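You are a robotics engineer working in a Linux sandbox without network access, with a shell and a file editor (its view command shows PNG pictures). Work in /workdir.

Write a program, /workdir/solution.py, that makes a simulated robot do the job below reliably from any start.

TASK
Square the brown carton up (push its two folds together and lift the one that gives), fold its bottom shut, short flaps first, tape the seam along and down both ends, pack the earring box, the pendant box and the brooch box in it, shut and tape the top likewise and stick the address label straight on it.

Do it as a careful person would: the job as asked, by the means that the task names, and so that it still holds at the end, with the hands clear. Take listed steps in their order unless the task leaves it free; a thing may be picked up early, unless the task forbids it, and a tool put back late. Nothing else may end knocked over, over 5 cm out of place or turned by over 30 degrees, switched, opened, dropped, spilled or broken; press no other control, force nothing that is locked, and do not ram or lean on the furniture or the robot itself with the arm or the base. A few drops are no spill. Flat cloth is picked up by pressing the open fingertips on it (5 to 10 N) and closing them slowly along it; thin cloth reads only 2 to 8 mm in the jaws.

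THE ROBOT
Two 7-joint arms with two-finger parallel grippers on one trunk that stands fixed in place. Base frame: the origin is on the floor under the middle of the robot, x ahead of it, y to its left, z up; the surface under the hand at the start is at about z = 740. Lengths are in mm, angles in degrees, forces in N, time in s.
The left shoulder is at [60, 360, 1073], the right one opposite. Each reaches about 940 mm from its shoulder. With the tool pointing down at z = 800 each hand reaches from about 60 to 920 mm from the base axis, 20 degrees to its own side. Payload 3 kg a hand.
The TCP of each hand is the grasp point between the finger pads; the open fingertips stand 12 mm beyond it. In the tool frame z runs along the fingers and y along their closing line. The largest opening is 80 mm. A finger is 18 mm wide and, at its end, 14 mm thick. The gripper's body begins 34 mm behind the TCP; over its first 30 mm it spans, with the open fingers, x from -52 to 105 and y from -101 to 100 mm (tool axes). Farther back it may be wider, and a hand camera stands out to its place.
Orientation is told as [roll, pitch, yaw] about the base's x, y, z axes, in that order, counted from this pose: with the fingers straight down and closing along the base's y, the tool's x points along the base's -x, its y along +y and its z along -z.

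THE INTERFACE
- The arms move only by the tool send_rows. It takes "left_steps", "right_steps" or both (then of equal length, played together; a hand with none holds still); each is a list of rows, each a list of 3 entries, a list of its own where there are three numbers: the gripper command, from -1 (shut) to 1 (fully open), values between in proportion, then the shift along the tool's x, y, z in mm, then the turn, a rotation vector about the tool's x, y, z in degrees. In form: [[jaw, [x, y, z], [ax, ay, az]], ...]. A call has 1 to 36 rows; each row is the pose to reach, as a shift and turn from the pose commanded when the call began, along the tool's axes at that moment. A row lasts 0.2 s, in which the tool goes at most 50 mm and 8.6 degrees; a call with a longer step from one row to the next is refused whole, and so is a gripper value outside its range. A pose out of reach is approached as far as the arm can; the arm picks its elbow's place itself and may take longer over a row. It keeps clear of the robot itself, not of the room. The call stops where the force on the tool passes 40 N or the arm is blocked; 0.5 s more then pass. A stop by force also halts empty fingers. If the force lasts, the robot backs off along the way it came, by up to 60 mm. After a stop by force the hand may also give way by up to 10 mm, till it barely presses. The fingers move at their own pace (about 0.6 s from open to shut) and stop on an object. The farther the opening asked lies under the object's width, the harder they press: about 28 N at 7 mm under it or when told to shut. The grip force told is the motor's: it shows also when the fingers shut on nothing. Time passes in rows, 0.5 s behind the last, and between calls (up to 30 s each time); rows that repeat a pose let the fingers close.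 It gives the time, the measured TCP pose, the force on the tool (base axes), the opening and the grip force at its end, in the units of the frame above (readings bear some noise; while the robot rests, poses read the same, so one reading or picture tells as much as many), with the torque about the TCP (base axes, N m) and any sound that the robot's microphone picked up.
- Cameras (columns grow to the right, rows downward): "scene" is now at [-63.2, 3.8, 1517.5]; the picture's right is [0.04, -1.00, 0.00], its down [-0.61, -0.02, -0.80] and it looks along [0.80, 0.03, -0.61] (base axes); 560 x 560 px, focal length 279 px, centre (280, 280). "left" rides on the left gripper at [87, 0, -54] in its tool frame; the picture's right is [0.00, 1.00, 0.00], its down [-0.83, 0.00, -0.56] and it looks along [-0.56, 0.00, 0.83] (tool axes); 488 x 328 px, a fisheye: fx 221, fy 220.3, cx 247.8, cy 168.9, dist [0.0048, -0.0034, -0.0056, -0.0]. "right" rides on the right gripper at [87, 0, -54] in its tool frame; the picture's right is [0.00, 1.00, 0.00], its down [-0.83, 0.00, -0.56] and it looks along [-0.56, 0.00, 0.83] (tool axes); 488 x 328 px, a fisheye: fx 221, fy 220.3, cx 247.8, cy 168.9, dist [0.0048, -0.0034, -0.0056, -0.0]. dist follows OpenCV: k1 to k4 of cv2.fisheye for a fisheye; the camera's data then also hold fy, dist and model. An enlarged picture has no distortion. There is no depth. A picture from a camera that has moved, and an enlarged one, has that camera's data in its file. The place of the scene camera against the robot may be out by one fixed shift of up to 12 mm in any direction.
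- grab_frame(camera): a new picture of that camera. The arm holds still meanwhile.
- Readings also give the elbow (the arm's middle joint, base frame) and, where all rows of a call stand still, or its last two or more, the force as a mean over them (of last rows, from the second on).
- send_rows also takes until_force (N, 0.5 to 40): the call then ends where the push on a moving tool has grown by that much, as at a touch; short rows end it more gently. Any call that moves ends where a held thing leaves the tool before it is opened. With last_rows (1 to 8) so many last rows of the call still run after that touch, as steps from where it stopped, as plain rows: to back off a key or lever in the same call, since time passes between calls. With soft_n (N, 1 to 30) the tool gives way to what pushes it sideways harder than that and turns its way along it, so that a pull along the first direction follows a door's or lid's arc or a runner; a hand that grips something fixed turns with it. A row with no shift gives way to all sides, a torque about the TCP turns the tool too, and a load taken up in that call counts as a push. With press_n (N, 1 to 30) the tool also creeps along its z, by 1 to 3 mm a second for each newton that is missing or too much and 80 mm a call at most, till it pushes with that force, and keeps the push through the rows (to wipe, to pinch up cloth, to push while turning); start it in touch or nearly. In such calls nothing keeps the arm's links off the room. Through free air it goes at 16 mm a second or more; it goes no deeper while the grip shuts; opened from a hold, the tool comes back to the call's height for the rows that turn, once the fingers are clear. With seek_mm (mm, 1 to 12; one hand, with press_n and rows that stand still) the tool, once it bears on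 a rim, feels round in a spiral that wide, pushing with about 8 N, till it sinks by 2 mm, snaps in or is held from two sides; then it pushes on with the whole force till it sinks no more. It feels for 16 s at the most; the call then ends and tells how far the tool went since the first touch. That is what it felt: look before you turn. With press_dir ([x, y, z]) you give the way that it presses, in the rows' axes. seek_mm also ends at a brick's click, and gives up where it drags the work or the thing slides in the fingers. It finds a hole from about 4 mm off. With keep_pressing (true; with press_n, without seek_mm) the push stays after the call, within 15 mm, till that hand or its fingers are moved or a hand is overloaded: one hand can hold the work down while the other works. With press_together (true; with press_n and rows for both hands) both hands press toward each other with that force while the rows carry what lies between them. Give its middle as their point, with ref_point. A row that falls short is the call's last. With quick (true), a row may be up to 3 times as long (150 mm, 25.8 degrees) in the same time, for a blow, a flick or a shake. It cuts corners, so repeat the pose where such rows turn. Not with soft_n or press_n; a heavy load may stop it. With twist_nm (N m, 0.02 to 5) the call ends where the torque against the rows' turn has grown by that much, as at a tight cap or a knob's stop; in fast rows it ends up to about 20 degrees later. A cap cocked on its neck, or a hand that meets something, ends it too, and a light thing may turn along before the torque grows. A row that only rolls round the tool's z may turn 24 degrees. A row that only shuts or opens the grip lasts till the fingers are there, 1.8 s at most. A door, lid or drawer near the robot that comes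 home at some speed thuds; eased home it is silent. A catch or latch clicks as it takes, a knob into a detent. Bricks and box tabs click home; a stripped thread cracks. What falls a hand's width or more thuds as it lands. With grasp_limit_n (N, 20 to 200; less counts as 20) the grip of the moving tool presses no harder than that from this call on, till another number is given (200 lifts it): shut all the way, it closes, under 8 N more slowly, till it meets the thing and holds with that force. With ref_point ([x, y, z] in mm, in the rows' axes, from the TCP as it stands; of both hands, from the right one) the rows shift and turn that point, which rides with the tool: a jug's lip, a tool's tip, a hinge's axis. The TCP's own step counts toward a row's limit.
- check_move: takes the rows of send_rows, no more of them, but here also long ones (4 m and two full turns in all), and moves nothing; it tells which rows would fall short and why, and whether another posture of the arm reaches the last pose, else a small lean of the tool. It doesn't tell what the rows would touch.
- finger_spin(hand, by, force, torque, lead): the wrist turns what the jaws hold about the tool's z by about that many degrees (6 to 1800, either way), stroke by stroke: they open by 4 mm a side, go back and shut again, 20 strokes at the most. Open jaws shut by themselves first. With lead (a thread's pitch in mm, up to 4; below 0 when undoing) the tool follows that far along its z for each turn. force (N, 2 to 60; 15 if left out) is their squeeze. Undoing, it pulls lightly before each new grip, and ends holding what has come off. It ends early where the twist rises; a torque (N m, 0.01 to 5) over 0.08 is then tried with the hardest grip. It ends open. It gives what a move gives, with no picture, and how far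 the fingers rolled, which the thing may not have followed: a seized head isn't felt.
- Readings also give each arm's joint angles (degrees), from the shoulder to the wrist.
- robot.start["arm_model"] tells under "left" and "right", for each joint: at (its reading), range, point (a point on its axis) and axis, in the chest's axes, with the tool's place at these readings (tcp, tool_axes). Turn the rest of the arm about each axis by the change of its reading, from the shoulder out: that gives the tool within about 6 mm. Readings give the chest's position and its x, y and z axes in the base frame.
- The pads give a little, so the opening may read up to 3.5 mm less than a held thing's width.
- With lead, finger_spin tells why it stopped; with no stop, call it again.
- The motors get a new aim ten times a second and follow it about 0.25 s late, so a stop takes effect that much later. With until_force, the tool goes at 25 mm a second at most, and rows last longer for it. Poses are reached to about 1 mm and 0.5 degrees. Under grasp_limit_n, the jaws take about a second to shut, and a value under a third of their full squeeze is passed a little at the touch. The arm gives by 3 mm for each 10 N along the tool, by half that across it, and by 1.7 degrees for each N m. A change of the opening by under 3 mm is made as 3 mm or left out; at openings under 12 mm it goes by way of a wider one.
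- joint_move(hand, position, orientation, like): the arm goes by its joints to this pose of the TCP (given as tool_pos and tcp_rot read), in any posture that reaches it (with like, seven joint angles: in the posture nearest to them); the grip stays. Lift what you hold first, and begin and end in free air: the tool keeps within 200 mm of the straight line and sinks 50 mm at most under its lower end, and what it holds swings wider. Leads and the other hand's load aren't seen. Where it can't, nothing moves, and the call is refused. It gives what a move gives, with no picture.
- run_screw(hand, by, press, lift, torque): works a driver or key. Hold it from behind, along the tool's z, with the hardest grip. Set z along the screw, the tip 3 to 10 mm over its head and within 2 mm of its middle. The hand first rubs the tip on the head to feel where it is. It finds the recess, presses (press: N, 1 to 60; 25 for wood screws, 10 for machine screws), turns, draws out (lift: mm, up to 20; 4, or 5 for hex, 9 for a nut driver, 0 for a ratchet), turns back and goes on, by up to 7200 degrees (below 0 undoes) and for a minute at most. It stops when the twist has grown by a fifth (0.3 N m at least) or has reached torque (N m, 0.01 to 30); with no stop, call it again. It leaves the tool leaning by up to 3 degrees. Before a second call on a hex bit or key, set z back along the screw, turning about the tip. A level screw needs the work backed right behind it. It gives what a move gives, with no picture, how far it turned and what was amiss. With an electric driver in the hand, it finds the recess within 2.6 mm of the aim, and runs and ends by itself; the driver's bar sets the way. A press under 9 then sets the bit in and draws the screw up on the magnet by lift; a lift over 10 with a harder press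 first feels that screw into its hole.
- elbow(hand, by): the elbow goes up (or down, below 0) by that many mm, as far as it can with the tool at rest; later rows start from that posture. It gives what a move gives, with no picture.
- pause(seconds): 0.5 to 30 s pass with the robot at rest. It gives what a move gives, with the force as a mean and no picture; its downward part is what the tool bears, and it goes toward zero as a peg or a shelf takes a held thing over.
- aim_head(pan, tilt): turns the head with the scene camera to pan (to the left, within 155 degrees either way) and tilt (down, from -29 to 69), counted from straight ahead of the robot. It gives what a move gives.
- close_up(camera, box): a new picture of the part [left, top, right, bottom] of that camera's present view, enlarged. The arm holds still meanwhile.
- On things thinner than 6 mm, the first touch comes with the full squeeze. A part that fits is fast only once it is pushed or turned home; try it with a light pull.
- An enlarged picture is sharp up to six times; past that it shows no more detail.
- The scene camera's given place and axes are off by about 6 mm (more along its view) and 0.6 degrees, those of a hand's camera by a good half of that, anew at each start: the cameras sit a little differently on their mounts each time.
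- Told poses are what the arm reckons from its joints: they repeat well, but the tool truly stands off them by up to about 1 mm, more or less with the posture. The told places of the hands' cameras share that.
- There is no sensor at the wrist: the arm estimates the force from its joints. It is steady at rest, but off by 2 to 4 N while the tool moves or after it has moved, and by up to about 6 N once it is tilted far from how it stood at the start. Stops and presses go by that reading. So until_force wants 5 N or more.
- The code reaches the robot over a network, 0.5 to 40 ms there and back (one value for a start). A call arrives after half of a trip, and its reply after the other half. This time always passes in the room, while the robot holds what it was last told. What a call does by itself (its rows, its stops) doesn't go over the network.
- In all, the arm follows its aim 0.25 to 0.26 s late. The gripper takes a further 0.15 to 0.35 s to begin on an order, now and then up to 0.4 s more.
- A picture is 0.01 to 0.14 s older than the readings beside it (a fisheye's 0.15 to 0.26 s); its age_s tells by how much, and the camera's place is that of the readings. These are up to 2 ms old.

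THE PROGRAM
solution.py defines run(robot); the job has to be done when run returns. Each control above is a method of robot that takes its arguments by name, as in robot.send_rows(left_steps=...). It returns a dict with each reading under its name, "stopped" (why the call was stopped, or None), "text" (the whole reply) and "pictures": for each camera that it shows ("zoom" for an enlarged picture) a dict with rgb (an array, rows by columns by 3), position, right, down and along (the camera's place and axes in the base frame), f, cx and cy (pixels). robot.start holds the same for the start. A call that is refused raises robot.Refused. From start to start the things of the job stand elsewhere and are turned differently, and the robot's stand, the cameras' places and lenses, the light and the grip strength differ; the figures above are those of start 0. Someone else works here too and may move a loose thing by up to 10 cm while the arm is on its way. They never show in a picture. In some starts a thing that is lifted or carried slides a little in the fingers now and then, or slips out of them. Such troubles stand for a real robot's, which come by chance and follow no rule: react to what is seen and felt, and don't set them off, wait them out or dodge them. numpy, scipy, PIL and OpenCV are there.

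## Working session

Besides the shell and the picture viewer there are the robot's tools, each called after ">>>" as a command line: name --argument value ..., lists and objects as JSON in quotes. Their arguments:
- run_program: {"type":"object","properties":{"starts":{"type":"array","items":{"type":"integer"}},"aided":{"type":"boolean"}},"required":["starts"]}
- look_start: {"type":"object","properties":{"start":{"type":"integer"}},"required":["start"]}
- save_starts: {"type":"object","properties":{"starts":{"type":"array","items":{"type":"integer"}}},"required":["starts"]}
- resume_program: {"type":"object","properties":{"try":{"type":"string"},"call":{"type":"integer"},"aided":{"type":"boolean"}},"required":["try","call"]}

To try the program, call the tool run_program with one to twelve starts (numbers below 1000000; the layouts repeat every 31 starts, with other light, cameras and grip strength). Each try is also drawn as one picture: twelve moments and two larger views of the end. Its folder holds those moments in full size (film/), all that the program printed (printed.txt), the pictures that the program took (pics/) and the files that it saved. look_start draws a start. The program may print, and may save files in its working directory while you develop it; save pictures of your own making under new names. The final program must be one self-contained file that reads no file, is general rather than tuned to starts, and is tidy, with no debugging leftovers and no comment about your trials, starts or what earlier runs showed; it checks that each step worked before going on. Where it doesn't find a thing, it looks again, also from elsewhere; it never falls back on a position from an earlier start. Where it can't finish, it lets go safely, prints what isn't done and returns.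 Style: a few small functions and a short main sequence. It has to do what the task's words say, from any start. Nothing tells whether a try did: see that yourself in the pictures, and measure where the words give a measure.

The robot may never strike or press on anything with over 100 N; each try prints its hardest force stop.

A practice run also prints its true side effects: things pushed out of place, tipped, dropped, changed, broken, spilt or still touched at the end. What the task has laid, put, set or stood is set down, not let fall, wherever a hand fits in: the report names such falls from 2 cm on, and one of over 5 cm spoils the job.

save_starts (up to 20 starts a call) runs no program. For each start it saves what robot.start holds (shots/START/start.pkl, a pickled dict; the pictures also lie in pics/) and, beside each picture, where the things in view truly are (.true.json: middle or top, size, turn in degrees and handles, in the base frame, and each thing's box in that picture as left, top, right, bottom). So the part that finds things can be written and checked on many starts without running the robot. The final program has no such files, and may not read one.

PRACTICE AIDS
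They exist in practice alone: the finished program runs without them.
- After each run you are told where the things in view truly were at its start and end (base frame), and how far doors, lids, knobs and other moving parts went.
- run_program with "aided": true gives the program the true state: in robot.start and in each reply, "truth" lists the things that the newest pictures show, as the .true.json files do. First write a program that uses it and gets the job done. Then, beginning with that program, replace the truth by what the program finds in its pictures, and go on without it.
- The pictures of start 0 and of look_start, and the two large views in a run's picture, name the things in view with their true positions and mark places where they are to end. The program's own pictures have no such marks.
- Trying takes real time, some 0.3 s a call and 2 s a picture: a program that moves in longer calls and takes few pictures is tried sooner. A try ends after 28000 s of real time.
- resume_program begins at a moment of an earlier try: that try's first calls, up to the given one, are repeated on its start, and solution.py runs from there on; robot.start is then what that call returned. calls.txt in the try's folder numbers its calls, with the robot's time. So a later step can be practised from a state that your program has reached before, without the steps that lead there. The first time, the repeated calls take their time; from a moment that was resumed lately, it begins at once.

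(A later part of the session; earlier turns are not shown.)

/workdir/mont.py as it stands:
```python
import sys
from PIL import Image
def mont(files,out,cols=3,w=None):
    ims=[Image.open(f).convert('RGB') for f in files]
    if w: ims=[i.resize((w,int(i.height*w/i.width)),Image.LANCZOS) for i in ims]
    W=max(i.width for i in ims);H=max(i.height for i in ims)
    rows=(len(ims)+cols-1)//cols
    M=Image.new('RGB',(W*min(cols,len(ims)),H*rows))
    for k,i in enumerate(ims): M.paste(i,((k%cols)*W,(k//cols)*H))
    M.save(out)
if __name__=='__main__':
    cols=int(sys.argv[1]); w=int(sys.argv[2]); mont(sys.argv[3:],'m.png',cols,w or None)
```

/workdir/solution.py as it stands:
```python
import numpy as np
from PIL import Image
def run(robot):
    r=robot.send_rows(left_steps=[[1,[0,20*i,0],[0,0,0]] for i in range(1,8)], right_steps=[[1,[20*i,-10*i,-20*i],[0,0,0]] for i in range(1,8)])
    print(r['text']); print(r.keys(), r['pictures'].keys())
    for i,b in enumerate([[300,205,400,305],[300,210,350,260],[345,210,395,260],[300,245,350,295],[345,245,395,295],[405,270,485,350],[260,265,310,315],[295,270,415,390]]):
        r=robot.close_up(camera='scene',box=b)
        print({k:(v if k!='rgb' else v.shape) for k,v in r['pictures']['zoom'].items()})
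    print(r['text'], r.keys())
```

View /workdir/m.png

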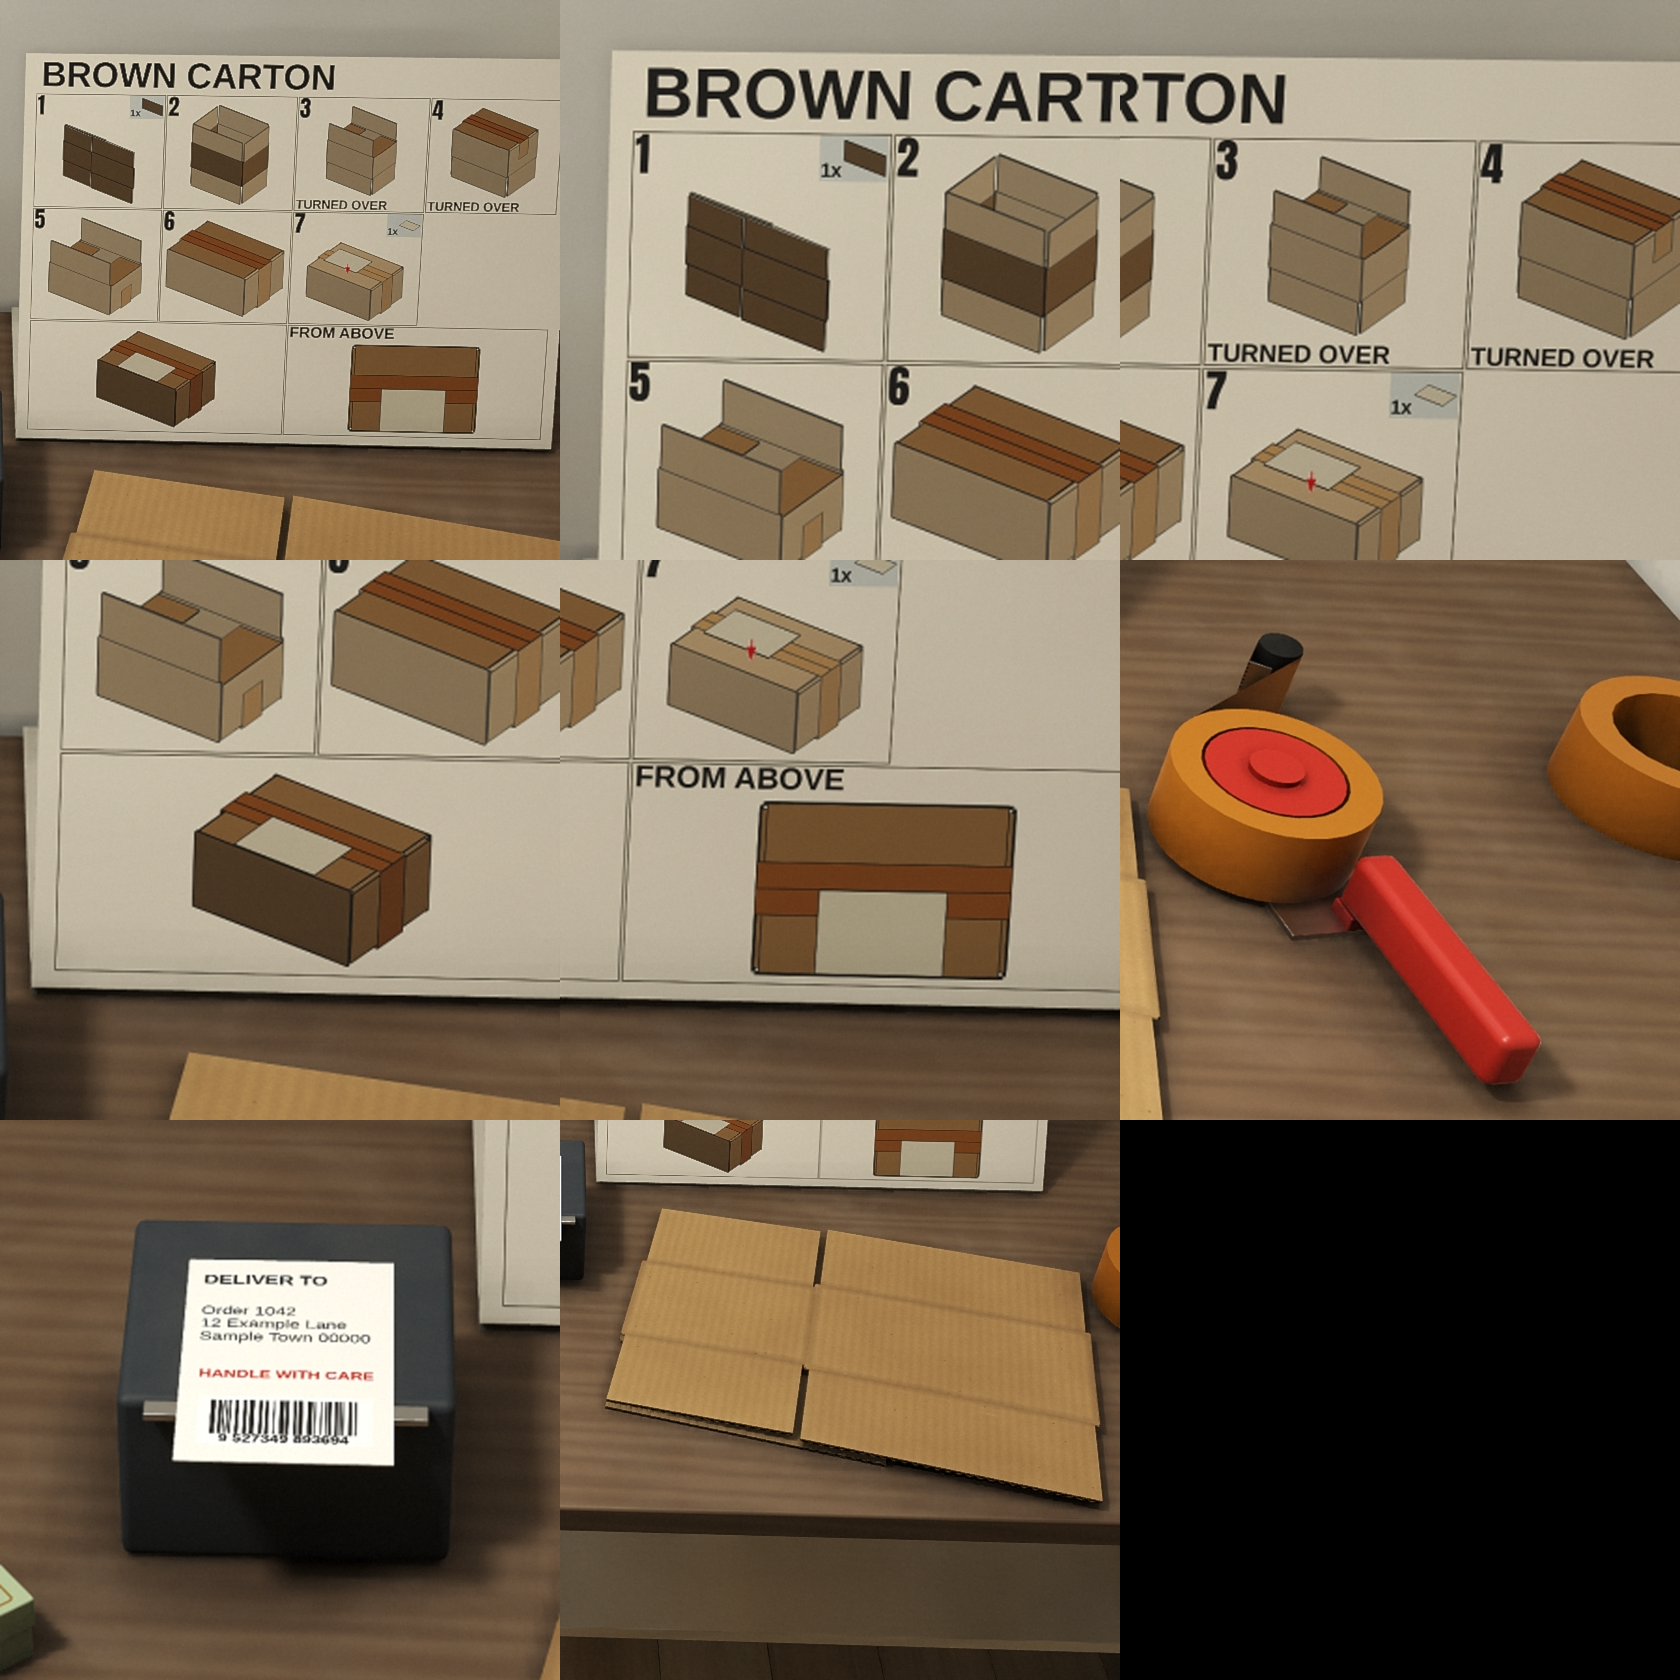

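View /workdir/runs/003_start0/film.png

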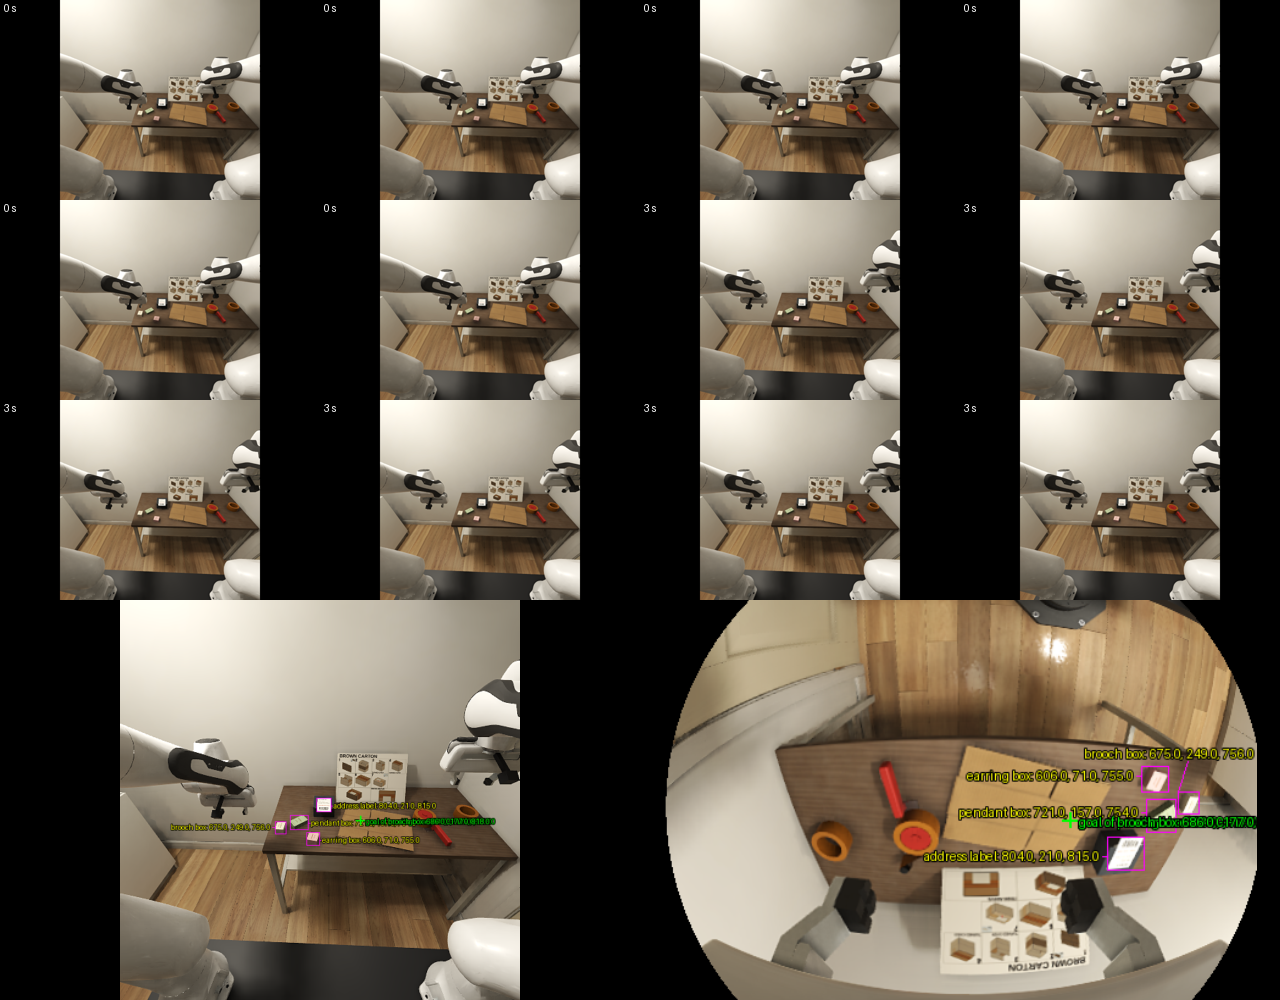

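```bash
cd /workdir && mkdir -p dev && cat > dev/base.py <<'E'
import numpy as np, cv2
from scipy.spatial.transform import Rotation as Rot
R0 = np.diag([-1., 1., -1.])
A = lambda *v: np.array(v, float)
def unit(v): v = np.asarray(v, float); return v / np.linalg.norm(v)
def rot(axis, deg): return Rot.from_rotvec(unit(axis) * np.radians(deg)).as_matrix()
def rpy2R(r): return Rot.from_euler('xyz', r, degrees=True).as_matrix() @ R0
def R2rpy(R): return Rot.from_matrix(R @ R0).as_euler('xyz', degrees=True)
def frame(z, x=None, y=None):
    z = unit(z)
    if x is not None:
        x = unit(np.asarray(x, float) - np.dot(x, z) * z); y = np.cross(z, x)
    else:
        y = unit(np.asarray(y, float) - np.dot(y, z) * z); x = np.cross(y, z)
    return np.column_stack([x, y, z])
class Bot:
    def __init__(s, robot):
        s.robot = robot; s.r = dict(robot.start); s.jaw = {}; s.cmd = {}
        if 'left_tool_pos' not in s.r: s.take(robot.pause(seconds=0.5))
        for h in ('left', 'right'):
            s.jaw[h] = -1 if s.r[h + '_gripper_force'] > 5 else min(1, s.r[h + '_grip_width'] / 40 - 1)
            s.cmd[h] = s.pose(h)
    def take(s, r): s.r.update(r); return r
    def pose(s, h): return A(*s.r[h + '_tool_pos']), rpy2R(s.r[h + '_tcp_rot'])
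    def force(s, h): return A(*s.r[h + '_contact_force'])
    def rows(s, paths, **kw):
        """paths: hand -> list of (p, R, jaw)"""
        n = max(len(v) for v in paths.values())
        for h in paths: paths[h] = list(paths[h]) + [paths[h][-1]] * (n - len(paths[h]))
        for i in range(0, n, 36):
            a = {}
            for h, path in paths.items():
                p0, Q0 = s.cmd[h]
                a[h + '_steps'] = [[float(j), (Q0.T @ (p - p0)).tolist(), Rot.from_matrix(Q0.T @ Q).as_rotvec(degrees=True).tolist()] for p, Q, j in path[i:i + 36]]
            r = s.take(s.robot.send_rows(**a, **kw))
            for h, path in paths.items():
                p, Q, j = path[i:i + 36][-1]; s.jaw[h] = j
                far = np.linalg.norm(s.pose(h)[0] - p) > 12
                s.cmd[h] = s.pose(h) if (r['stopped'] or far or 'press_n' in kw) else (p, Q)
            if r['stopped']: print('STOP', r['stopped']); break
        return r
    def line(s, h, p=None, R=None, jaw=None, v=40, w=8, n=1, start=None):
        p0, Q0 = start[:2] if start else s.cmd[h]
        p = p0 if p is None else np.asarray(p, float); R = Q0 if R is None else R
        jaw = s.jaw[h] if jaw is None else jaw
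        rv = Rot.from_matrix(Q0.T @ R).as_rotvec()
        n = max(n, int(np.ceil(max(np.linalg.norm(p - p0) / v, np.degrees(np.linalg.norm(rv)) / w))))
        return [(p0 + (p - p0) * k / n, Q0 @ Rot.from_rotvec(rv * k / n).as_matrix(), jaw) for k in range(1, n + 1)]
    def go(s, h, p=None, R=None, jaw=None, v=40, w=8, n=1, **kw):
        return s.rows({h: s.line(h, p, R, jaw, v, w, n)}, **kw)
    def go2(s, l, r, v=40, w=8, n=1, **kw):
        n = max(n, len(s.line('left', *l, v=v, w=w)), len(s.line('right', *r, v=v, w=w)))
        return s.rows({'left': s.line('left', *l, v=v, w=w, n=n), 'right': s.line('right', *r, v=v, w=w, n=n)}, **kw)
    def jm(s, h, p, R, like=None):
        a = dict(hand=h, position=[float(x) for x in p], orientation=[float(x) for x in R2rpy(R)])
        if like is not None: a['like'] = [float(x) for x in like]
        r = s.take(s.robot.joint_move(**a)); s.cmd[h] = (np.asarray(p, float), R) if not r['stopped'] else s.pose(h); return r
    def show(s, tag=''):
        for h in ('left', 'right'):
            print(tag, h[0], s.r[h + '_tool_pos'], s.r[h + '_tcp_rot'], 'F', s.r[h + '_contact_force'], 'T', s.r[h + '_ft_torque'], 'w', s.r[h + '_grip_width'], s.r[h + '_gripper_force'], 'q', [int(x) for x in s.r[h + '_joint angles']])
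    def truth(s, cam='scene'):
        r = s.robot.grab_frame(camera=cam); T = r['truth']
        T = T['things'] if isinstance(T, dict) else T
        return {t['name']: t for t in T}
    def zoom(s, cam, P, half, pic=None):
        pic = pic or s.robot.grab_frame(camera=cam)['pictures'][cam]
        u, v = project(pic, np.asarray(P, float)); H, W = pic['rgb'].shape[:2]
        hx, hy = half, half * H / W
        u = min(max(u, hx), W - hx); v = min(max(v, hy), H - hy)
        return s.robot.close_up(camera=cam, box=[int(u - hx), int(v - hy), int(u + hx), int(v + hy)])['pictures']['zoom']
def project(pic, P):
    d = np.asarray(P, float) - pic['position']
    x, y, z = d @ np.asarray(pic['right']), d @ np.asarray(pic['down']), d @ np.asarray(pic['along'])
    if pic.get('model') == 'fisheye':
        r = np.hypot(x, y) + 1e-9; t = np.arctan2(r, z); k = pic['dist']
        td = t * (1 + k[0] * t**2 + k[1] * t**4 + k[2] * t**6 + k[3] * t**8)
        return np.stack([pic['cx'] + pic['f'] * td * x / r, pic['cy'] + pic['fy'] * td * y / r], -1)
    return np.stack([pic['cx'] + pic['f'] * x / z, pic['cy'] + pic.get('fy', pic['f']) * y / z], -1)
CAM = A(87, 0, -54)
def look_pose(target, dirn, dist, xhint):
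    """tool pose with camera looking along dirn at target"""
    C = frame(dirn, x=xhint); R = C @ rot([0, 1, 0], 34.3)
    return np.asarray(target, float) - unit(dirn) * dist - R @ CAM, R
E
cat > mk.sh <<'E'
#!/bin/bash
cat /workdir/dev/base.py "$@" > /workdir/solution.py
E
chmod +x mk.sh
cat > dev/e1.py <<'E'
def run(robot):
    b=Bot(robot)
    G=A(790,-530,770)
    p,R=look_pose(G,[0.05,0,-1],260,[-1,0,0]); b.go('right',p,R); b.show()
    pic=robot.grab_frame(camera='right')['pictures']['right']
    z=b.zoom('right',G,100,pic); print({k:v for k,v in z.items() if k!='rgb'})
    b.zoom('right',A(850,-530,770),45,pic)
    b.zoom('right',A(690,-550,770),80,pic)
    # from left side
    p,R=look_pose(A(830,-530,770),[0.1,-1,-0.75],240,[0,1,-1]); print(p,R2rpy(R)); b.go('right',p+A(0,0,100),R); b.go('right',p,R); b.show()
    pic=robot.grab_frame(camera='right')['pictures']['right']
    b.zoom('right',A(790,-530,770),100,pic)
    b.zoom('right',A(850,-530,770),45,pic)
    b.go('right',p+A(0,0,150),R)
    b.go('right',A(600,-450,1000),R0)
    p,R=look_pose(A(830,-530,770),[0.1,1,-0.75],240,[0,-1,-1]); print(p,R2rpy(R)); b.go('right',p+A(0,0,100),R); b.go('right',p,R); b.show()
    pic=robot.grab_frame(camera='right')['pictures']['right']
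    b.zoom('right',A(790,-530,770),100,pic)
    b.zoom('right',A(850,-530,770),45,pic)
    p,R=look_pose(A(770,21,810),[0.1,-1,-0.5],260,[0,1,-1]); print(p,R2rpy(R)); b.go('left',p+A(0,0,100),R); b.go('left',p,R); b.show()
    pic=robot.grab_frame(camera='left')['pictures']['left']
    b.zoom('left',A(790,21,800),70,pic)
E
./mk.sh dev/e1.py
```

```text
(no output)
```

>>> run_program --starts '[0]'

```text
start 0: the program ran to its end; ended at 19 s after 21 calls; force stops 0; side effects: none; picture: runs/004_start0/film.png
truly, at the start (base frame, mm): brown carton middle [729.0, -187.0, 742.0], turned -104.0 degrees; earring box middle [606.0, 71.0, 755.0], turned -10.0 degrees; brown carton inside top [686.0, -177.0, 818.0], turned -104.0 degrees; pendant box middle [721.0, 157.0, 754.0], turned -142.0 degrees; brooch box middle [675.0, 249.0, 756.0], turned 178.0 degrees; address label middle [804.0, 21.0, 815.0], turned -90.0 degrees; brown carton back bottom flap middle [607.0, -311.0, 751.0], turned to 0.0 degrees (shut 90.0, open 0.0); brown carton right bottom flap middle [602.0, -346.0, 744.0], turned to -0.0 degrees (shut 90.0, open 0.0); brown carton back wall middle [693.0, -333.0, 751.0], turned to 178.0 degrees (shut 90.0, open 0.0); brown carton front bottom flap middle [643.0, -166.0, 742.0], turned to 0.0 degrees (shut 90.0, open 0.0); brown carton back top flap middle [779.0, -354.0, 751.0], turned to 0.0 degrees (shut 90.0, open 0.0); brown carton left bottom flap middle [655.0, -133.0, 748.0], turned to 0.0 degrees (shut 90.0, open 0.0); red tape gun middle [725.0, -541.0, 769.0], turned 8.0 degrees; brown carton left wall middle [738.0, -153.0, 748.0], turned to 2.0 degrees (shut 90.0, open 0.0); brown carton left top flap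 middle [820.0, -174.0, 748.0], turned to 0.0 degrees (shut 90.0, open 0.0)
truly, at the end (base frame, mm): brown carton middle [729.0, -187.0, 742.0], turned -104.0 degrees; earring box middle [606.0, 71.0, 755.0], turned -10.0 degrees; brown carton inside top [686.0, -177.0, 818.0], turned -104.0 degrees; pendant box middle [721.0, 157.0, 754.0], turned -142.0 degrees; brooch box middle [675.0, 249.0, 756.0], turned 178.0 degrees; address label middle [804.0, 21.0, 815.0], turned -90.0 degrees; red tape gun middle [725.0, -541.0, 769.0], turned 8.0 degrees; label feeder middle [830.0, 21.0, 777.0], turned -90.0 degrees; parcel tape roll middle [805.0, -775.0, 764.0], turned 0.0 degrees; brown carton back top flap middle [779.0, -354.0, 751.0], turned to 0.0 degrees (shut 90.0, open 0.0); brown carton right wall middle [684.0, -367.0, 744.0], turned to 2.0 degrees (shut 90.0, open 0.0); brown carton left bottom flap middle [655.0, -133.0, 748.0], turned to 0.0 degrees (shut 90.0, open 0.0); brown carton left wall middle [738.0, -153.0, 748.0], turned to 2.0 degrees (shut 90.0, open 0.0); brown carton back wall middle [693.0, -333.0, 751.0], turned to 178.0 degrees (shut 90.0, open 0.0); brown carton left top flap middle [820.0, -174.0, 748.0], turned to 0.0 degrees (shut 90.0, open 0.0); brown carton front bottom flap middle [643.0, -166.0, 742.0], turned to 0.0 degrees (shut 90.0, open 0.0)
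truly, parts that move: brown carton back bottom flap turns from 90 (shut) to 0 (open) degrees: 0 at the start, 0 to 0 on the way, 0 at the end; brown carton right bottom flap turns from 90 (shut) to 0 (open) degrees: -0 at the start, -0 to -0 on the way, -0 at the end; brown carton back wall turns from 90 (shut) to 0 (open) degrees: 178 at the start, 178 to 178 on the way, 178 at the end; brown carton front bottom flap turns from 90 (shut) to 0 (open) degrees: 0 at the start, 0 to 0 on the way, 0 at the end; brown carton back top flap turns from 90 (shut) to 0 (open) degrees: 0 at the start, 0 to 0 on the way, 0 at the end; brown carton left bottom flap turns from 90 (shut) to 0 (open) degrees: 0 at the start, 0 to 0 on the way, 0 at the end; brown carton left wall turns from 90 (shut) to 0 (open) degrees: 2 at the start, 2 to 2 on the way, 2 at the end; brown carton left top flap turns from 90 (shut) to 0 (open) degrees: 0 at the start, 0 to 0 on the way, 0 at the end
 l [505.0, 227.7, 1013.6] [0.0, 0.0, 0.0] F [-0.4, -0.1, -2.1] T [0.13, 0.03, -0.05] w 79.9 0.2 q [10, -10, 6, 139, 1, 50, 15]
 r [759.0, -481.4, 970.9] [0.1, 23.2, 0.2] F [0.0, -1.9, 1.5] T [0.02, -0.15, -0.04] w 79.9 0.0 q [-7, 63, -4, 29, 0, 109, -10]
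{'position': array([ 700.2, -482. , 1053.9]), 'right': array([-4.5e-03,  1.0e+00, -3.0e-04]), 'down': array([0.9813, 0.0045, 0.1921]), 'along': array([ 1.921e-01,  5.000e-04, -9.813e-01]), 'f': 453.8, 'cx': 343.7, 'cy': 179.7, 'age_s': 0.178}
[ 817.85761685 -438.17435149  890.66605658] [  3.45075199 -18.86543834 -87.84651075]
 l [504.8, 227.9, 1013.6] [0.0, 0.0, 0.0] F [-1.3, -0.3, -0.7] T [0.21, -0.17, 0.21] w 79.9 0.0 q [10, -10, 6, 139, 1, 50, 15]
 r [816.6, -438.5, 890.4] [3.2, -19.1, -87.8] F [0.0, -1.2, 1.2] T [0.2, -0.25, 0.05] w 79.9 0.0 q [14, 50, -23, 76, -1, 51, 87]
[ 817.85761685 -621.82564851  890.66605658] [ -3.45075199 -18.86543834  87.84651075]
 l [504.8, 227.8, 1013.6] [0.0, 0.0, 0.0] F [-1.4, 0.4, -0.2] T [0.06, -0.2, -0.07] w 79.9 0.0 q [10, -10, 6, 139, 1, 50, 15]
 r [814.3, -619.9, 912.8] [-3.8, -18.6, 87.4] F [-0.1, 0.0, 0.2] T [0.01, 0.06, -0.14] w 79.9 0.1 q [-25, 72, 6, 26, 12, 84, -111]
[753.95396279 150.58632161 921.10423654] [  4.3570692  -29.11524303 -88.30905859]
 l [754.3, 150.9, 921.5] [4.3, -29.1, -88.1] F [-1.7, 1.3, -1.2] T [-0.19, 0.07, 0.43] w 79.9 0.1 q [1, 36, 13, 93, 28, 42, -95]
 r [814.1, -619.6, 912.8] [-3.8, -18.6, 87.4] F [0.0, 0.0, -0.4] T [0.05, -0.02, 0.04] w 79.9 0.1 q [-25, 72, 6, 26, 12, 84, -111]
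```

```bash
cd /workdir && python3 mont.py 3 650 runs/004_start0/pics/*zoom*.png
```

```text
(no output)
```

View /workdir/m.png

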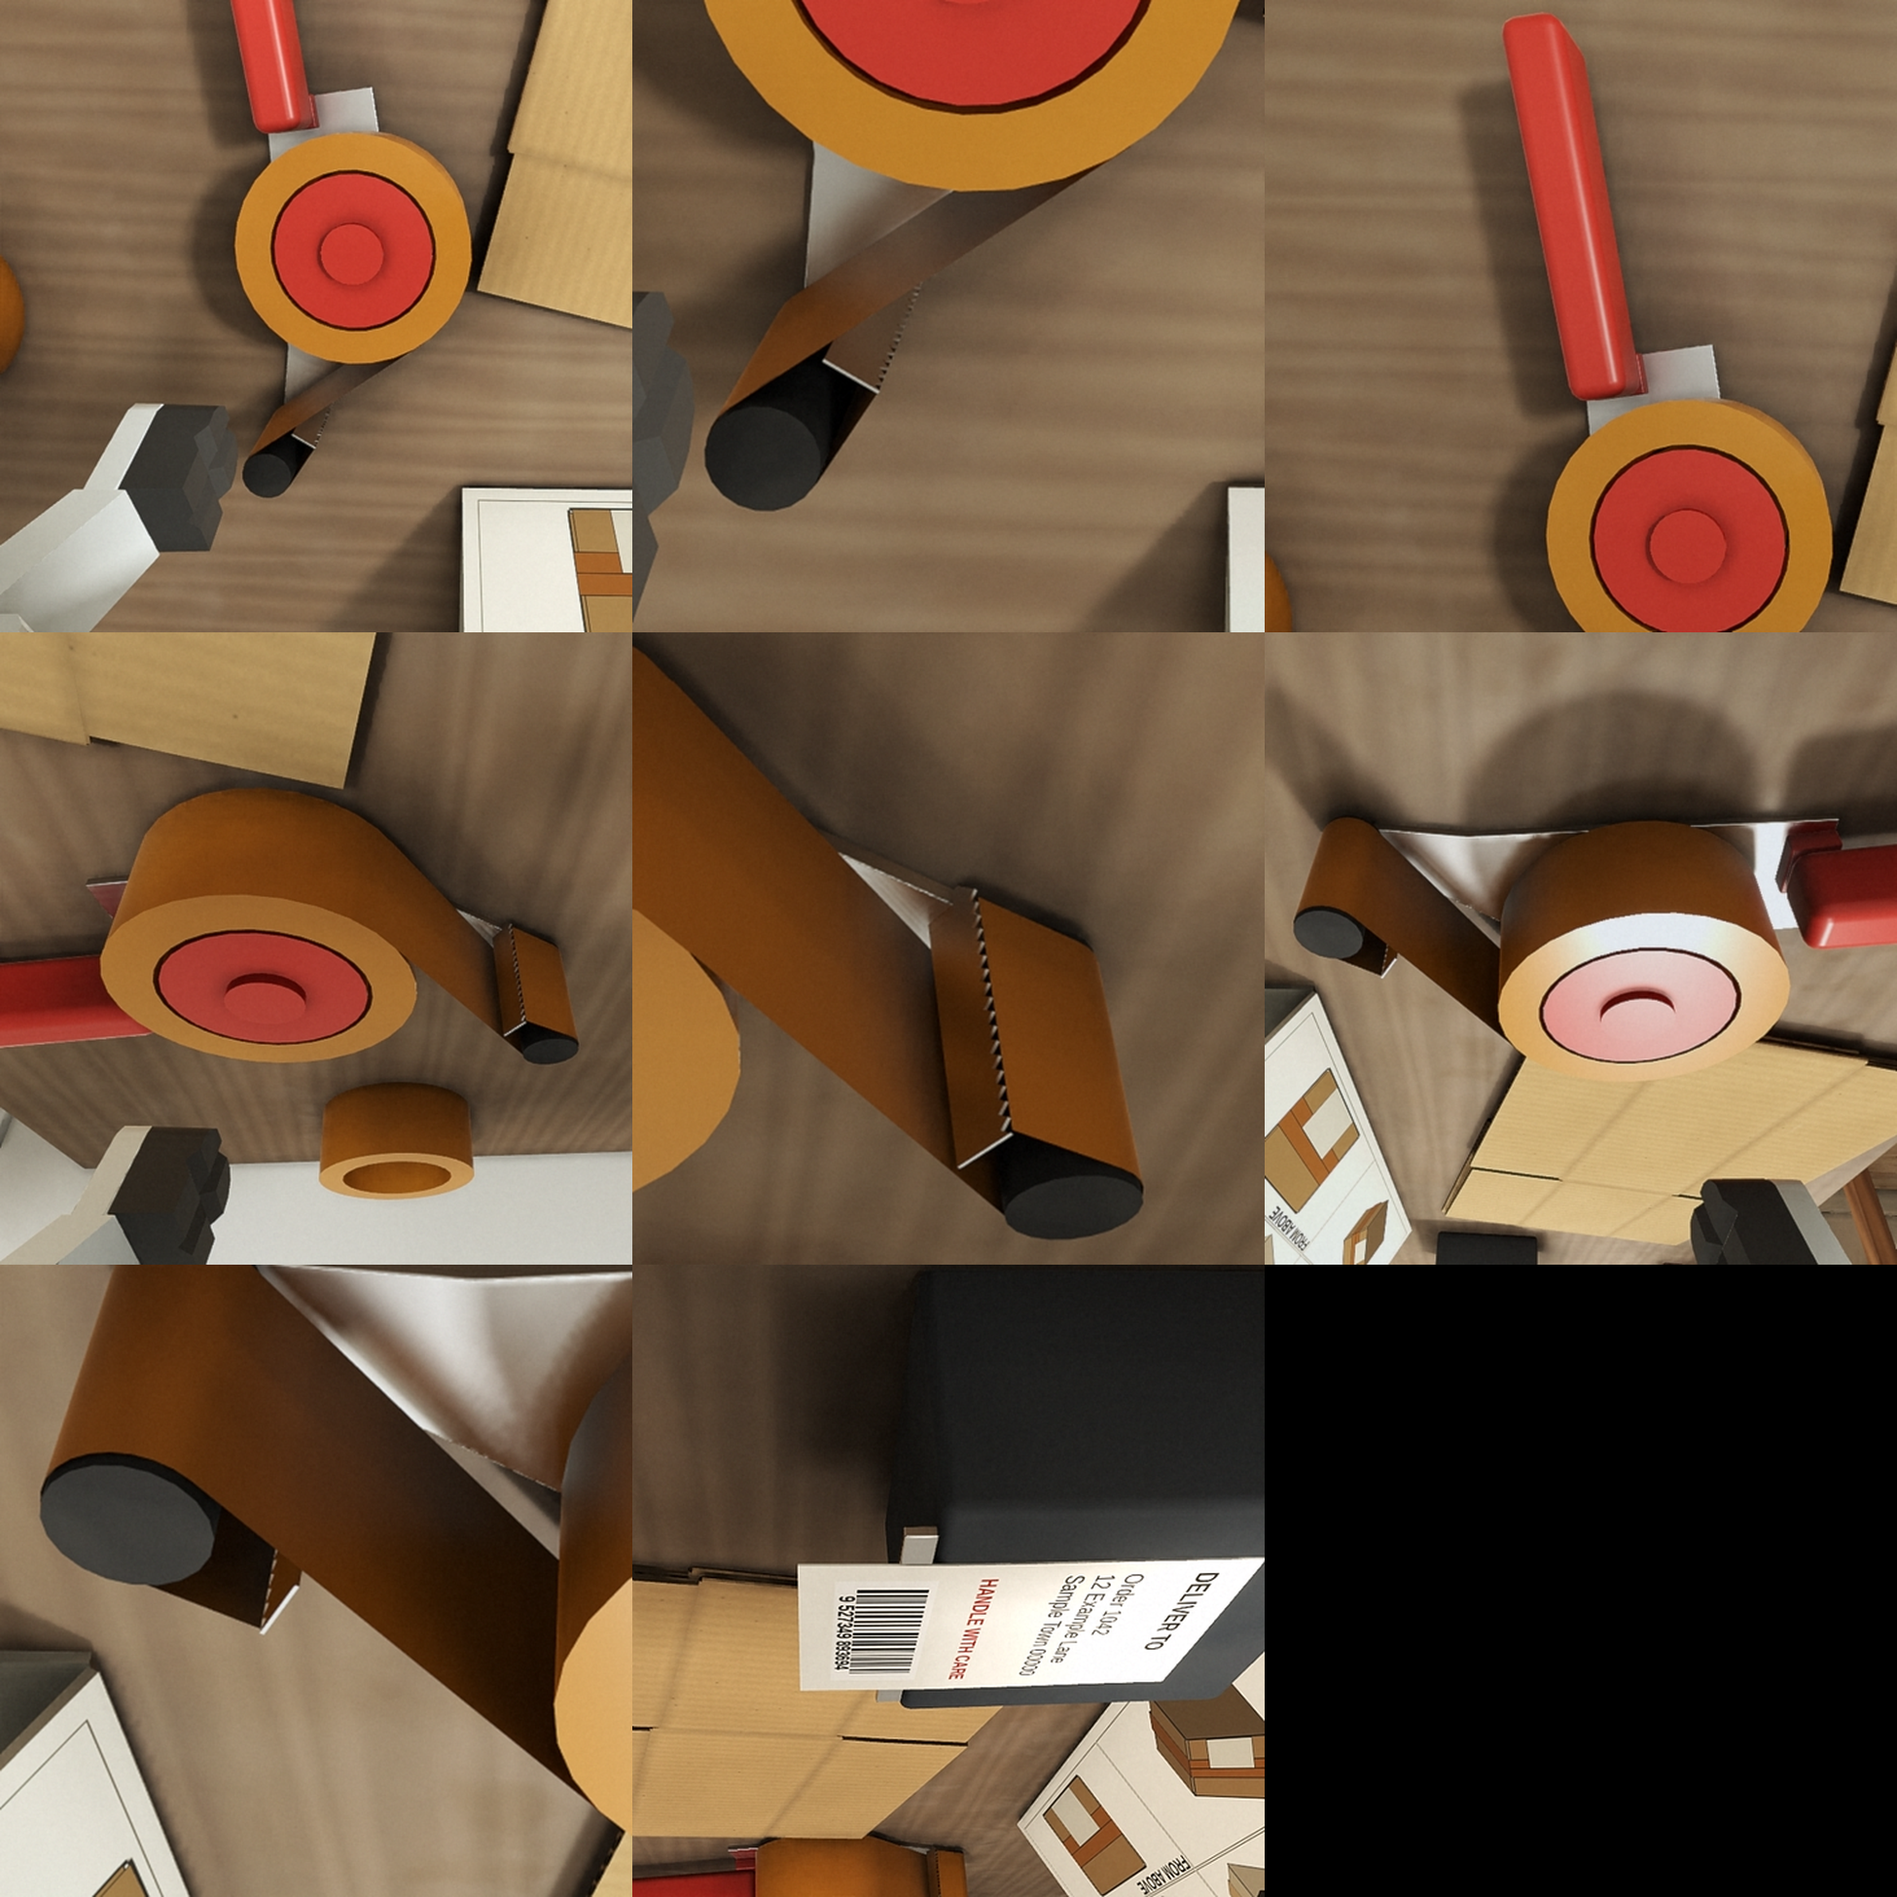

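```bash
cd /workdir && cat > dev/tools.py <<'E'
import json, sys, glob, numpy as np, cv2
sys.path.insert(0,'/workdir/dev')
from base import *
def load(f):
    p=json.load(open(f[:-4]+'.json'))
    for k in ('position','right','down','along'): p[k]=np.array(p[k])
    p['rgb']=cv2.imread(f)[:,:,::-1].copy(); return p
def rect(pic,o,ex,ey,W,H,s):
    u,v=np.meshgrid(np.arange(int(W*s))/s,np.arange(int(H*s))/s)
    P=np.asarray(o,float)+u[...,None]*np.asarray(ex,float)+v[...,None]*np.asarray(ey,float)
    m=project(pic,P).astype(np.float32)-0.5
    return cv2.remap(pic['rgb'],m[...,0],m[...,1],cv2.INTER_LINEAR)
def ray(pic,u,v):
    d=pic['along']+pic['right']*(u-pic['cx'])/pic['f']+pic['down']*(v-pic['cy'])/pic['f']; return d/np.linalg.norm(d)
def onz(pic,u,v,z):
    d=ray(pic,u,v); return pic['position']+d*(z-pic['position'][2])/d[2]
def tri(obs):
    M=np.zeros((3,3));b=np.zeros(3)
    for pic,u,v in obs:
        d=ray(pic,u,v);Q=np.eye(3)-np.outer(d,d);M+=Q;b+=Q@pic['position']
    P=np.linalg.solve(M,b); return P,[np.round(project(pic,P)-[u,v],1).tolist() for pic,u,v in obs]
def save(f,im): cv2.imwrite(f,np.ascontiguousarray(im[:,:,::-1]))
E
python3 - <<'E'
import sys; sys.path.insert(0,'/workdir/dev')
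from tools import *
P=[load(f) for f in sorted(glob.glob('/workdir/runs/004_start0/pics/*zoom.png'))]
print(P[0]['rgb'].shape)
k=P[0]['rgb'].shape[0]/644
def o(i,x,y): return (P[i],(x-644*(i%3))*k,(y-644*(i//3))*k)
np.set_printoptions(precision=1,suppress=True)
pts={}
pts['roller']=tri([o(1,778,462),o(4,1093,1229),o(6,130,1552)])
pts['blade tip']=tri([o(1,895,398),o(4,1031,1154),o(6,267,1662)])
pts['blade base']=tri([o(1,839,367),o(4,976,1189),o(6,304,1615)])
pts['hub']=tri([o(0,358,259),o(3,270,1018),o(5,1667,1038)])
for n,v in pts.items(): print(n,v)
z=793.5
for n,(i,x,y) in dict(r1=(1,718,462),r2=(1,838,462),roll1=(0,240,250),roll2=(0,480,255),roll3=(0,360,135),roll4=(0,360,370)).items(): print(n,onz(*o(i,x,y),z)); 
for zz in (780,785):
  for n,(i,x,y) in dict(h1=(2,1531,25),h2=(2,1585,15),h3=(2,1603,402),h4=(2,1660,395)).items(): print(n,onz(*o(i,x,y),zz))
for n,(i,x,y) in dict(p1=(2,1744,352),p2=(2,1752,405),p3=(2,1618,440),p4=(1,830,146),p5=(1,821,292)).items(): print(n,onz(*o(i,x,y),742))
E
```

```text
(488, 488, 3)
roller (array([ 872.1, -569.5,  793.8]), [[-2.3, 1.9], [-9.7, -6.2], [-9.8, 5.6]])
blade tip (array([ 857.6, -545.3,  793.3]), [[-2.0, -0.1], [-10.5, -5.4], [-11.3, 5.3]])
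blade base (array([ 850.5, -556.1,  793.4]), [[-2.0, -1.0], [-9.8, -4.6], [-12.4, 5.3]])
hub (array([ 760.3, -525. ,  795.4]), [[-1.5, -1.0], [-5.6, 0.4], [-6.3, -0.1]])
r1 [ 871.8 -581.   793.5]
r2 [ 871.7 -556.8  793.5]
roll1 [ 757.4 -576.9  793.5]
roll2 [ 759.2 -470.1  793.5]
roll3 [ 706.7 -522.2  793.5]
roll4 [ 814.1 -524.9  793.5]
h1 [ 579.5 -585.5  780. ]
h2 [ 576.4 -567.   780. ]
h3 [ 705.1 -568.3  780. ]
h4 [ 702.5 -547.   780. ]
h1 [ 581.7 -583.6  785. ]
h2 [ 578.6 -565.5  785. ]
h3 [ 705.  -566.7  785. ]
h4 [ 702.4 -545.8  785. ]
p1 [ 685.  -520.1  742. ]
p2 [ 706.9 -517.1  742. ]
p3 [ 721.8 -574.7  742. ]
p4 [ 824.7 -569.7  742. ]
p5 [ 861.2 -573.5  742. ]
```

```bash
cd /workdir && python3 - <<'E'
import json,numpy as np
from collections import defaultdict
D=defaultdict(list)
for s in range(31):
    T={}
    for c in ('scene','left','right'):
        for t in json.load(open(f'shots/{s}/pics/000_{c}.true.json'))['things']: T[t['name']]=t
    if 'brown carton' not in T: continue
    c=np.array(T['brown carton']['centre']);c[2]=740
    a=np.radians(T['brown carton']['yaw']);X=np.array([np.cos(a),np.sin(a),0]);Y=np.array([-np.sin(a),np.cos(a),0]);M=np.array([X,Y,[0,0,1]])
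    for n,t in T.items():
        if 'carton' in n:
            for k in ('centre','pivot','top'):
                if k in t: D[n,k].append(M@(np.array(t[k])-c))
            if 'handles' in t: D[n,'h'].append(M@(np.array(t['handles'][0])-c))
            if 'axis' in t: D[n,'axis'].append(M@(np.array(t['axis'])))
    if s in (2,4,6): print(T.get('label feeder'),T['address label'],T.get('parcel tape roll'))
for k in sorted(D): print(k,np.round(np.mean(D[k],0),1),len(D[k]))
E
python3 - <<'E'
import sys; sys.path.insert(0,'/workdir/dev')
from tools import *
ims=[]
for s in (0,5,19,20,21,9):
    p=load(f'/workdir/shots/{s}/pics/000_scene.png')
    im=rect(p,[1200,500,740],[0,-1,0],[-1,0,0],1500,800,0.4)
    for x in range(400,1201,100): cv2.line(im,(0,int((1200-x)*.4)),(8 if x!=500 else 600,int((1200-x)*.4)),(0,255,0),1)
    for y in range(-1000,501,100): cv2.line(im,(int((500-y)*.4),0),(int((500-y)*.4),8 if y else 320),(0,255,0),1)
    ims.append(im)
save('/workdir/m.png',np.vstack([np.hstack(ims[i:i+2]) for i in (0,2,4)]))
E
```

```text
{'name': 'label feeder', 'centre': [878.0, 95.0, 777.0], 'size': [120.0, 118.0, 75.0], 'yaw': -94.0, 'tilt': 0, 'foot_top_z': [740.0, 815.0], 'box': [347, 212, 399, 261]} {'name': 'address label', 'centre': [852.0, 97.0, 815.0], 'size': [76.0, 114.0, 0.0], 'yaw': -94.0, 'tilt': 0, 'foot_top_z': [814.0, 816.0], 'box': [365, 226, 398, 255]} None
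{'name': 'label feeder', 'centre': [866.0, 135.0, 777.0], 'size': [120.0, 118.0, 75.0], 'yaw': -90.0, 'tilt': 0, 'foot_top_z': [740.0, 815.0], 'box': [358, 213, 411, 262]} {'name': 'address label', 'centre': [840.0, 135.0, 815.0], 'size': [76.0, 114.0, 0.0], 'yaw': -90.0, 'tilt': 0, 'foot_top_z': [814.0, 816.0], 'box': [375, 225, 409, 255]} None
{'name': 'label feeder', 'centre': [866.0, 35.0, 777.0], 'size': [120.0, 118.0, 75.0], 'yaw': -90.0, 'tilt': 0, 'foot_top_z': [740.0, 815.0], 'box': [350, 207, 418, 267]} {'name': 'address label', 'centre': [840.0, 35.0, 815.0], 'size': [76.0, 114.0, 0.0], 'yaw': -90.0, 'tilt': 0, 'foot_top_z': [814.0, 816.0], 'box': [370, 221, 416, 258]} None
('brown carton', 'centre') [0. 0. 2.] 29
('brown carton back bottom flap', 'axis') [1. 0. 0.] 29
('brown carton back bottom flap', 'centre') [149.9 -88.8  11. ] 29
('brown carton back bottom flap', 'h') [ 185.6 -118.5   11. ] 29
('brown carton back bottom flap', 'pivot') [149.9 -50.6  11. ] 29
('brown carton back top flap', 'axis') [-1. -0.  0.] 24
('brown carton back top flap', 'centre') [149.8  88.9  11. ] 24
('brown carton back top flap', 'h') [149.8 118.7  11. ] 24
('brown carton back top flap', 'pivot') [149.9  50.7  11. ] 24
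('brown carton back wall', 'axis') [ 0. -1.  0.] 28
('brown carton back wall', 'centre') [1.499e+02 1.000e-01 1.100e+01] 28
('brown carton back wall', 'pivot') [2.598e+02 1.000e-01 9.000e+00] 28
('brown carton front bottom flap', 'axis') [-1. -0.  0.] 29
('brown carton front bottom flap', 'centre') [ -0.  -88.9   2. ] 29
('brown carton front bottom flap', 'h') [ -35.8 -118.6    2. ] 29
('brown carton front bottom flap', 'pivot') [ -0.  -50.7   2. ] 29
('brown carton front top flap', 'axis') [1. 0. 0.] 22
('brown carton front top flap', 'centre') [-0.1 88.8  2. ] 22
('brown carton front top flap', 'h') [-1.000e-01  1.186e+02  2.000e+00] 22
('brown carton front top flap', 'pivot') [-0.1 50.7  2. ] 22
('brown carton inside', 'top') [  0.  -44.6  78. ] 29
('brown carton left bottom flap', 'axis') [1. 0. 0.] 29
('brown carton left bottom flap', 'centre') [-35.1 -85.    8. ] 29
('brown carton left bottom flap', 'h') [ -11.3 -114.8    9. ] 29
('brown carton left bottom flap', 'pivot') [-35.2 -46.8   8. ] 29
('brown carton left top flap', 'axis') [-1. -0. -0.] 25
('brown carton left top flap', 'centre') [-35.1  85.    8. ] 25
('brown carton left top flap', 'h') [-35.2 114.8   8. ] 25
('brown carton left top flap', 'pivot') [-35.1  46.9   8. ] 25
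('brown carton left wall', 'axis') [ 0. -1.  0.] 28
('brown carton left wall', 'centre') [-35.1  -0.1   8. ] 28
('brown carton left wall', 'pivot') [39.8 -0.   9. ] 28
('brown carton right bottom flap', 'axis') [-1. -0. -0.] 2
('brown carton right bottom flap', 'centre') [184.9 -84.9   4. ] 2
('brown carton right bottom flap', 'h') [ 161.3 -114.3    4. ] 2
('brown carton right bottom flap', 'pivot') [185.4 -46.6   4. ] 2
('carton leaflet', 'centre') [ 23.1 325.2 133. ] 1
```

View /workdir/m.png

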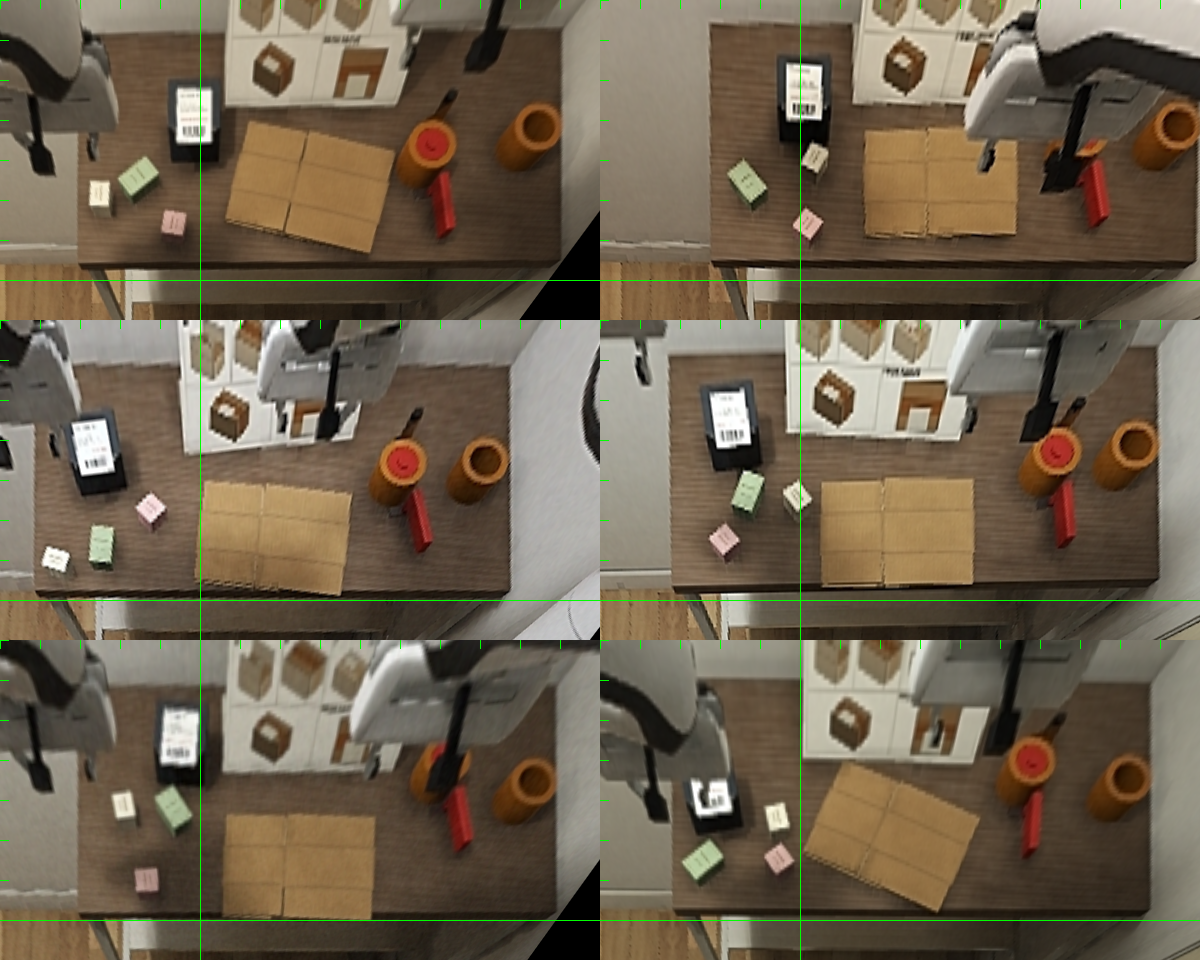

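```bash
cd /workdir && cat > dev/e2.py <<'E'
def run(robot):
    b=Bot(robot)
    S=robot.start['pictures']['scene']
    P=A(560,-150,1000)
    d=unit(P-S['position'])
    b.go('left',A(450,450,1050))
    for k,R in enumerate([frame(np.cross(d,[0,-1,0])*-1 if np.cross(d,[0,-1,0])[2]>0 else np.cross(d,[0,-1,0]),x=-d), frame([0,1,0]-d*d[1],y=d) , frame([0,1,0]-d*d[1],y=-d)][:3]):
        try:
            b.jm('right',P,R)
        except Exception as e: print(e); continue
        b.show()
        b.zoom('scene',P-R[:,2]*60,70)
        np.save(f'pose{k}.npy',np.column_stack([b.pose('right')[1],b.pose('right')[0]]))
        b.go('right',jaw=-1,n=4); b.zoom('scene',P-R[:,2]*20,35); b.go('right',jaw=1,n=4)
E
./mk.sh dev/e2.py
```

```text
(no output)
```

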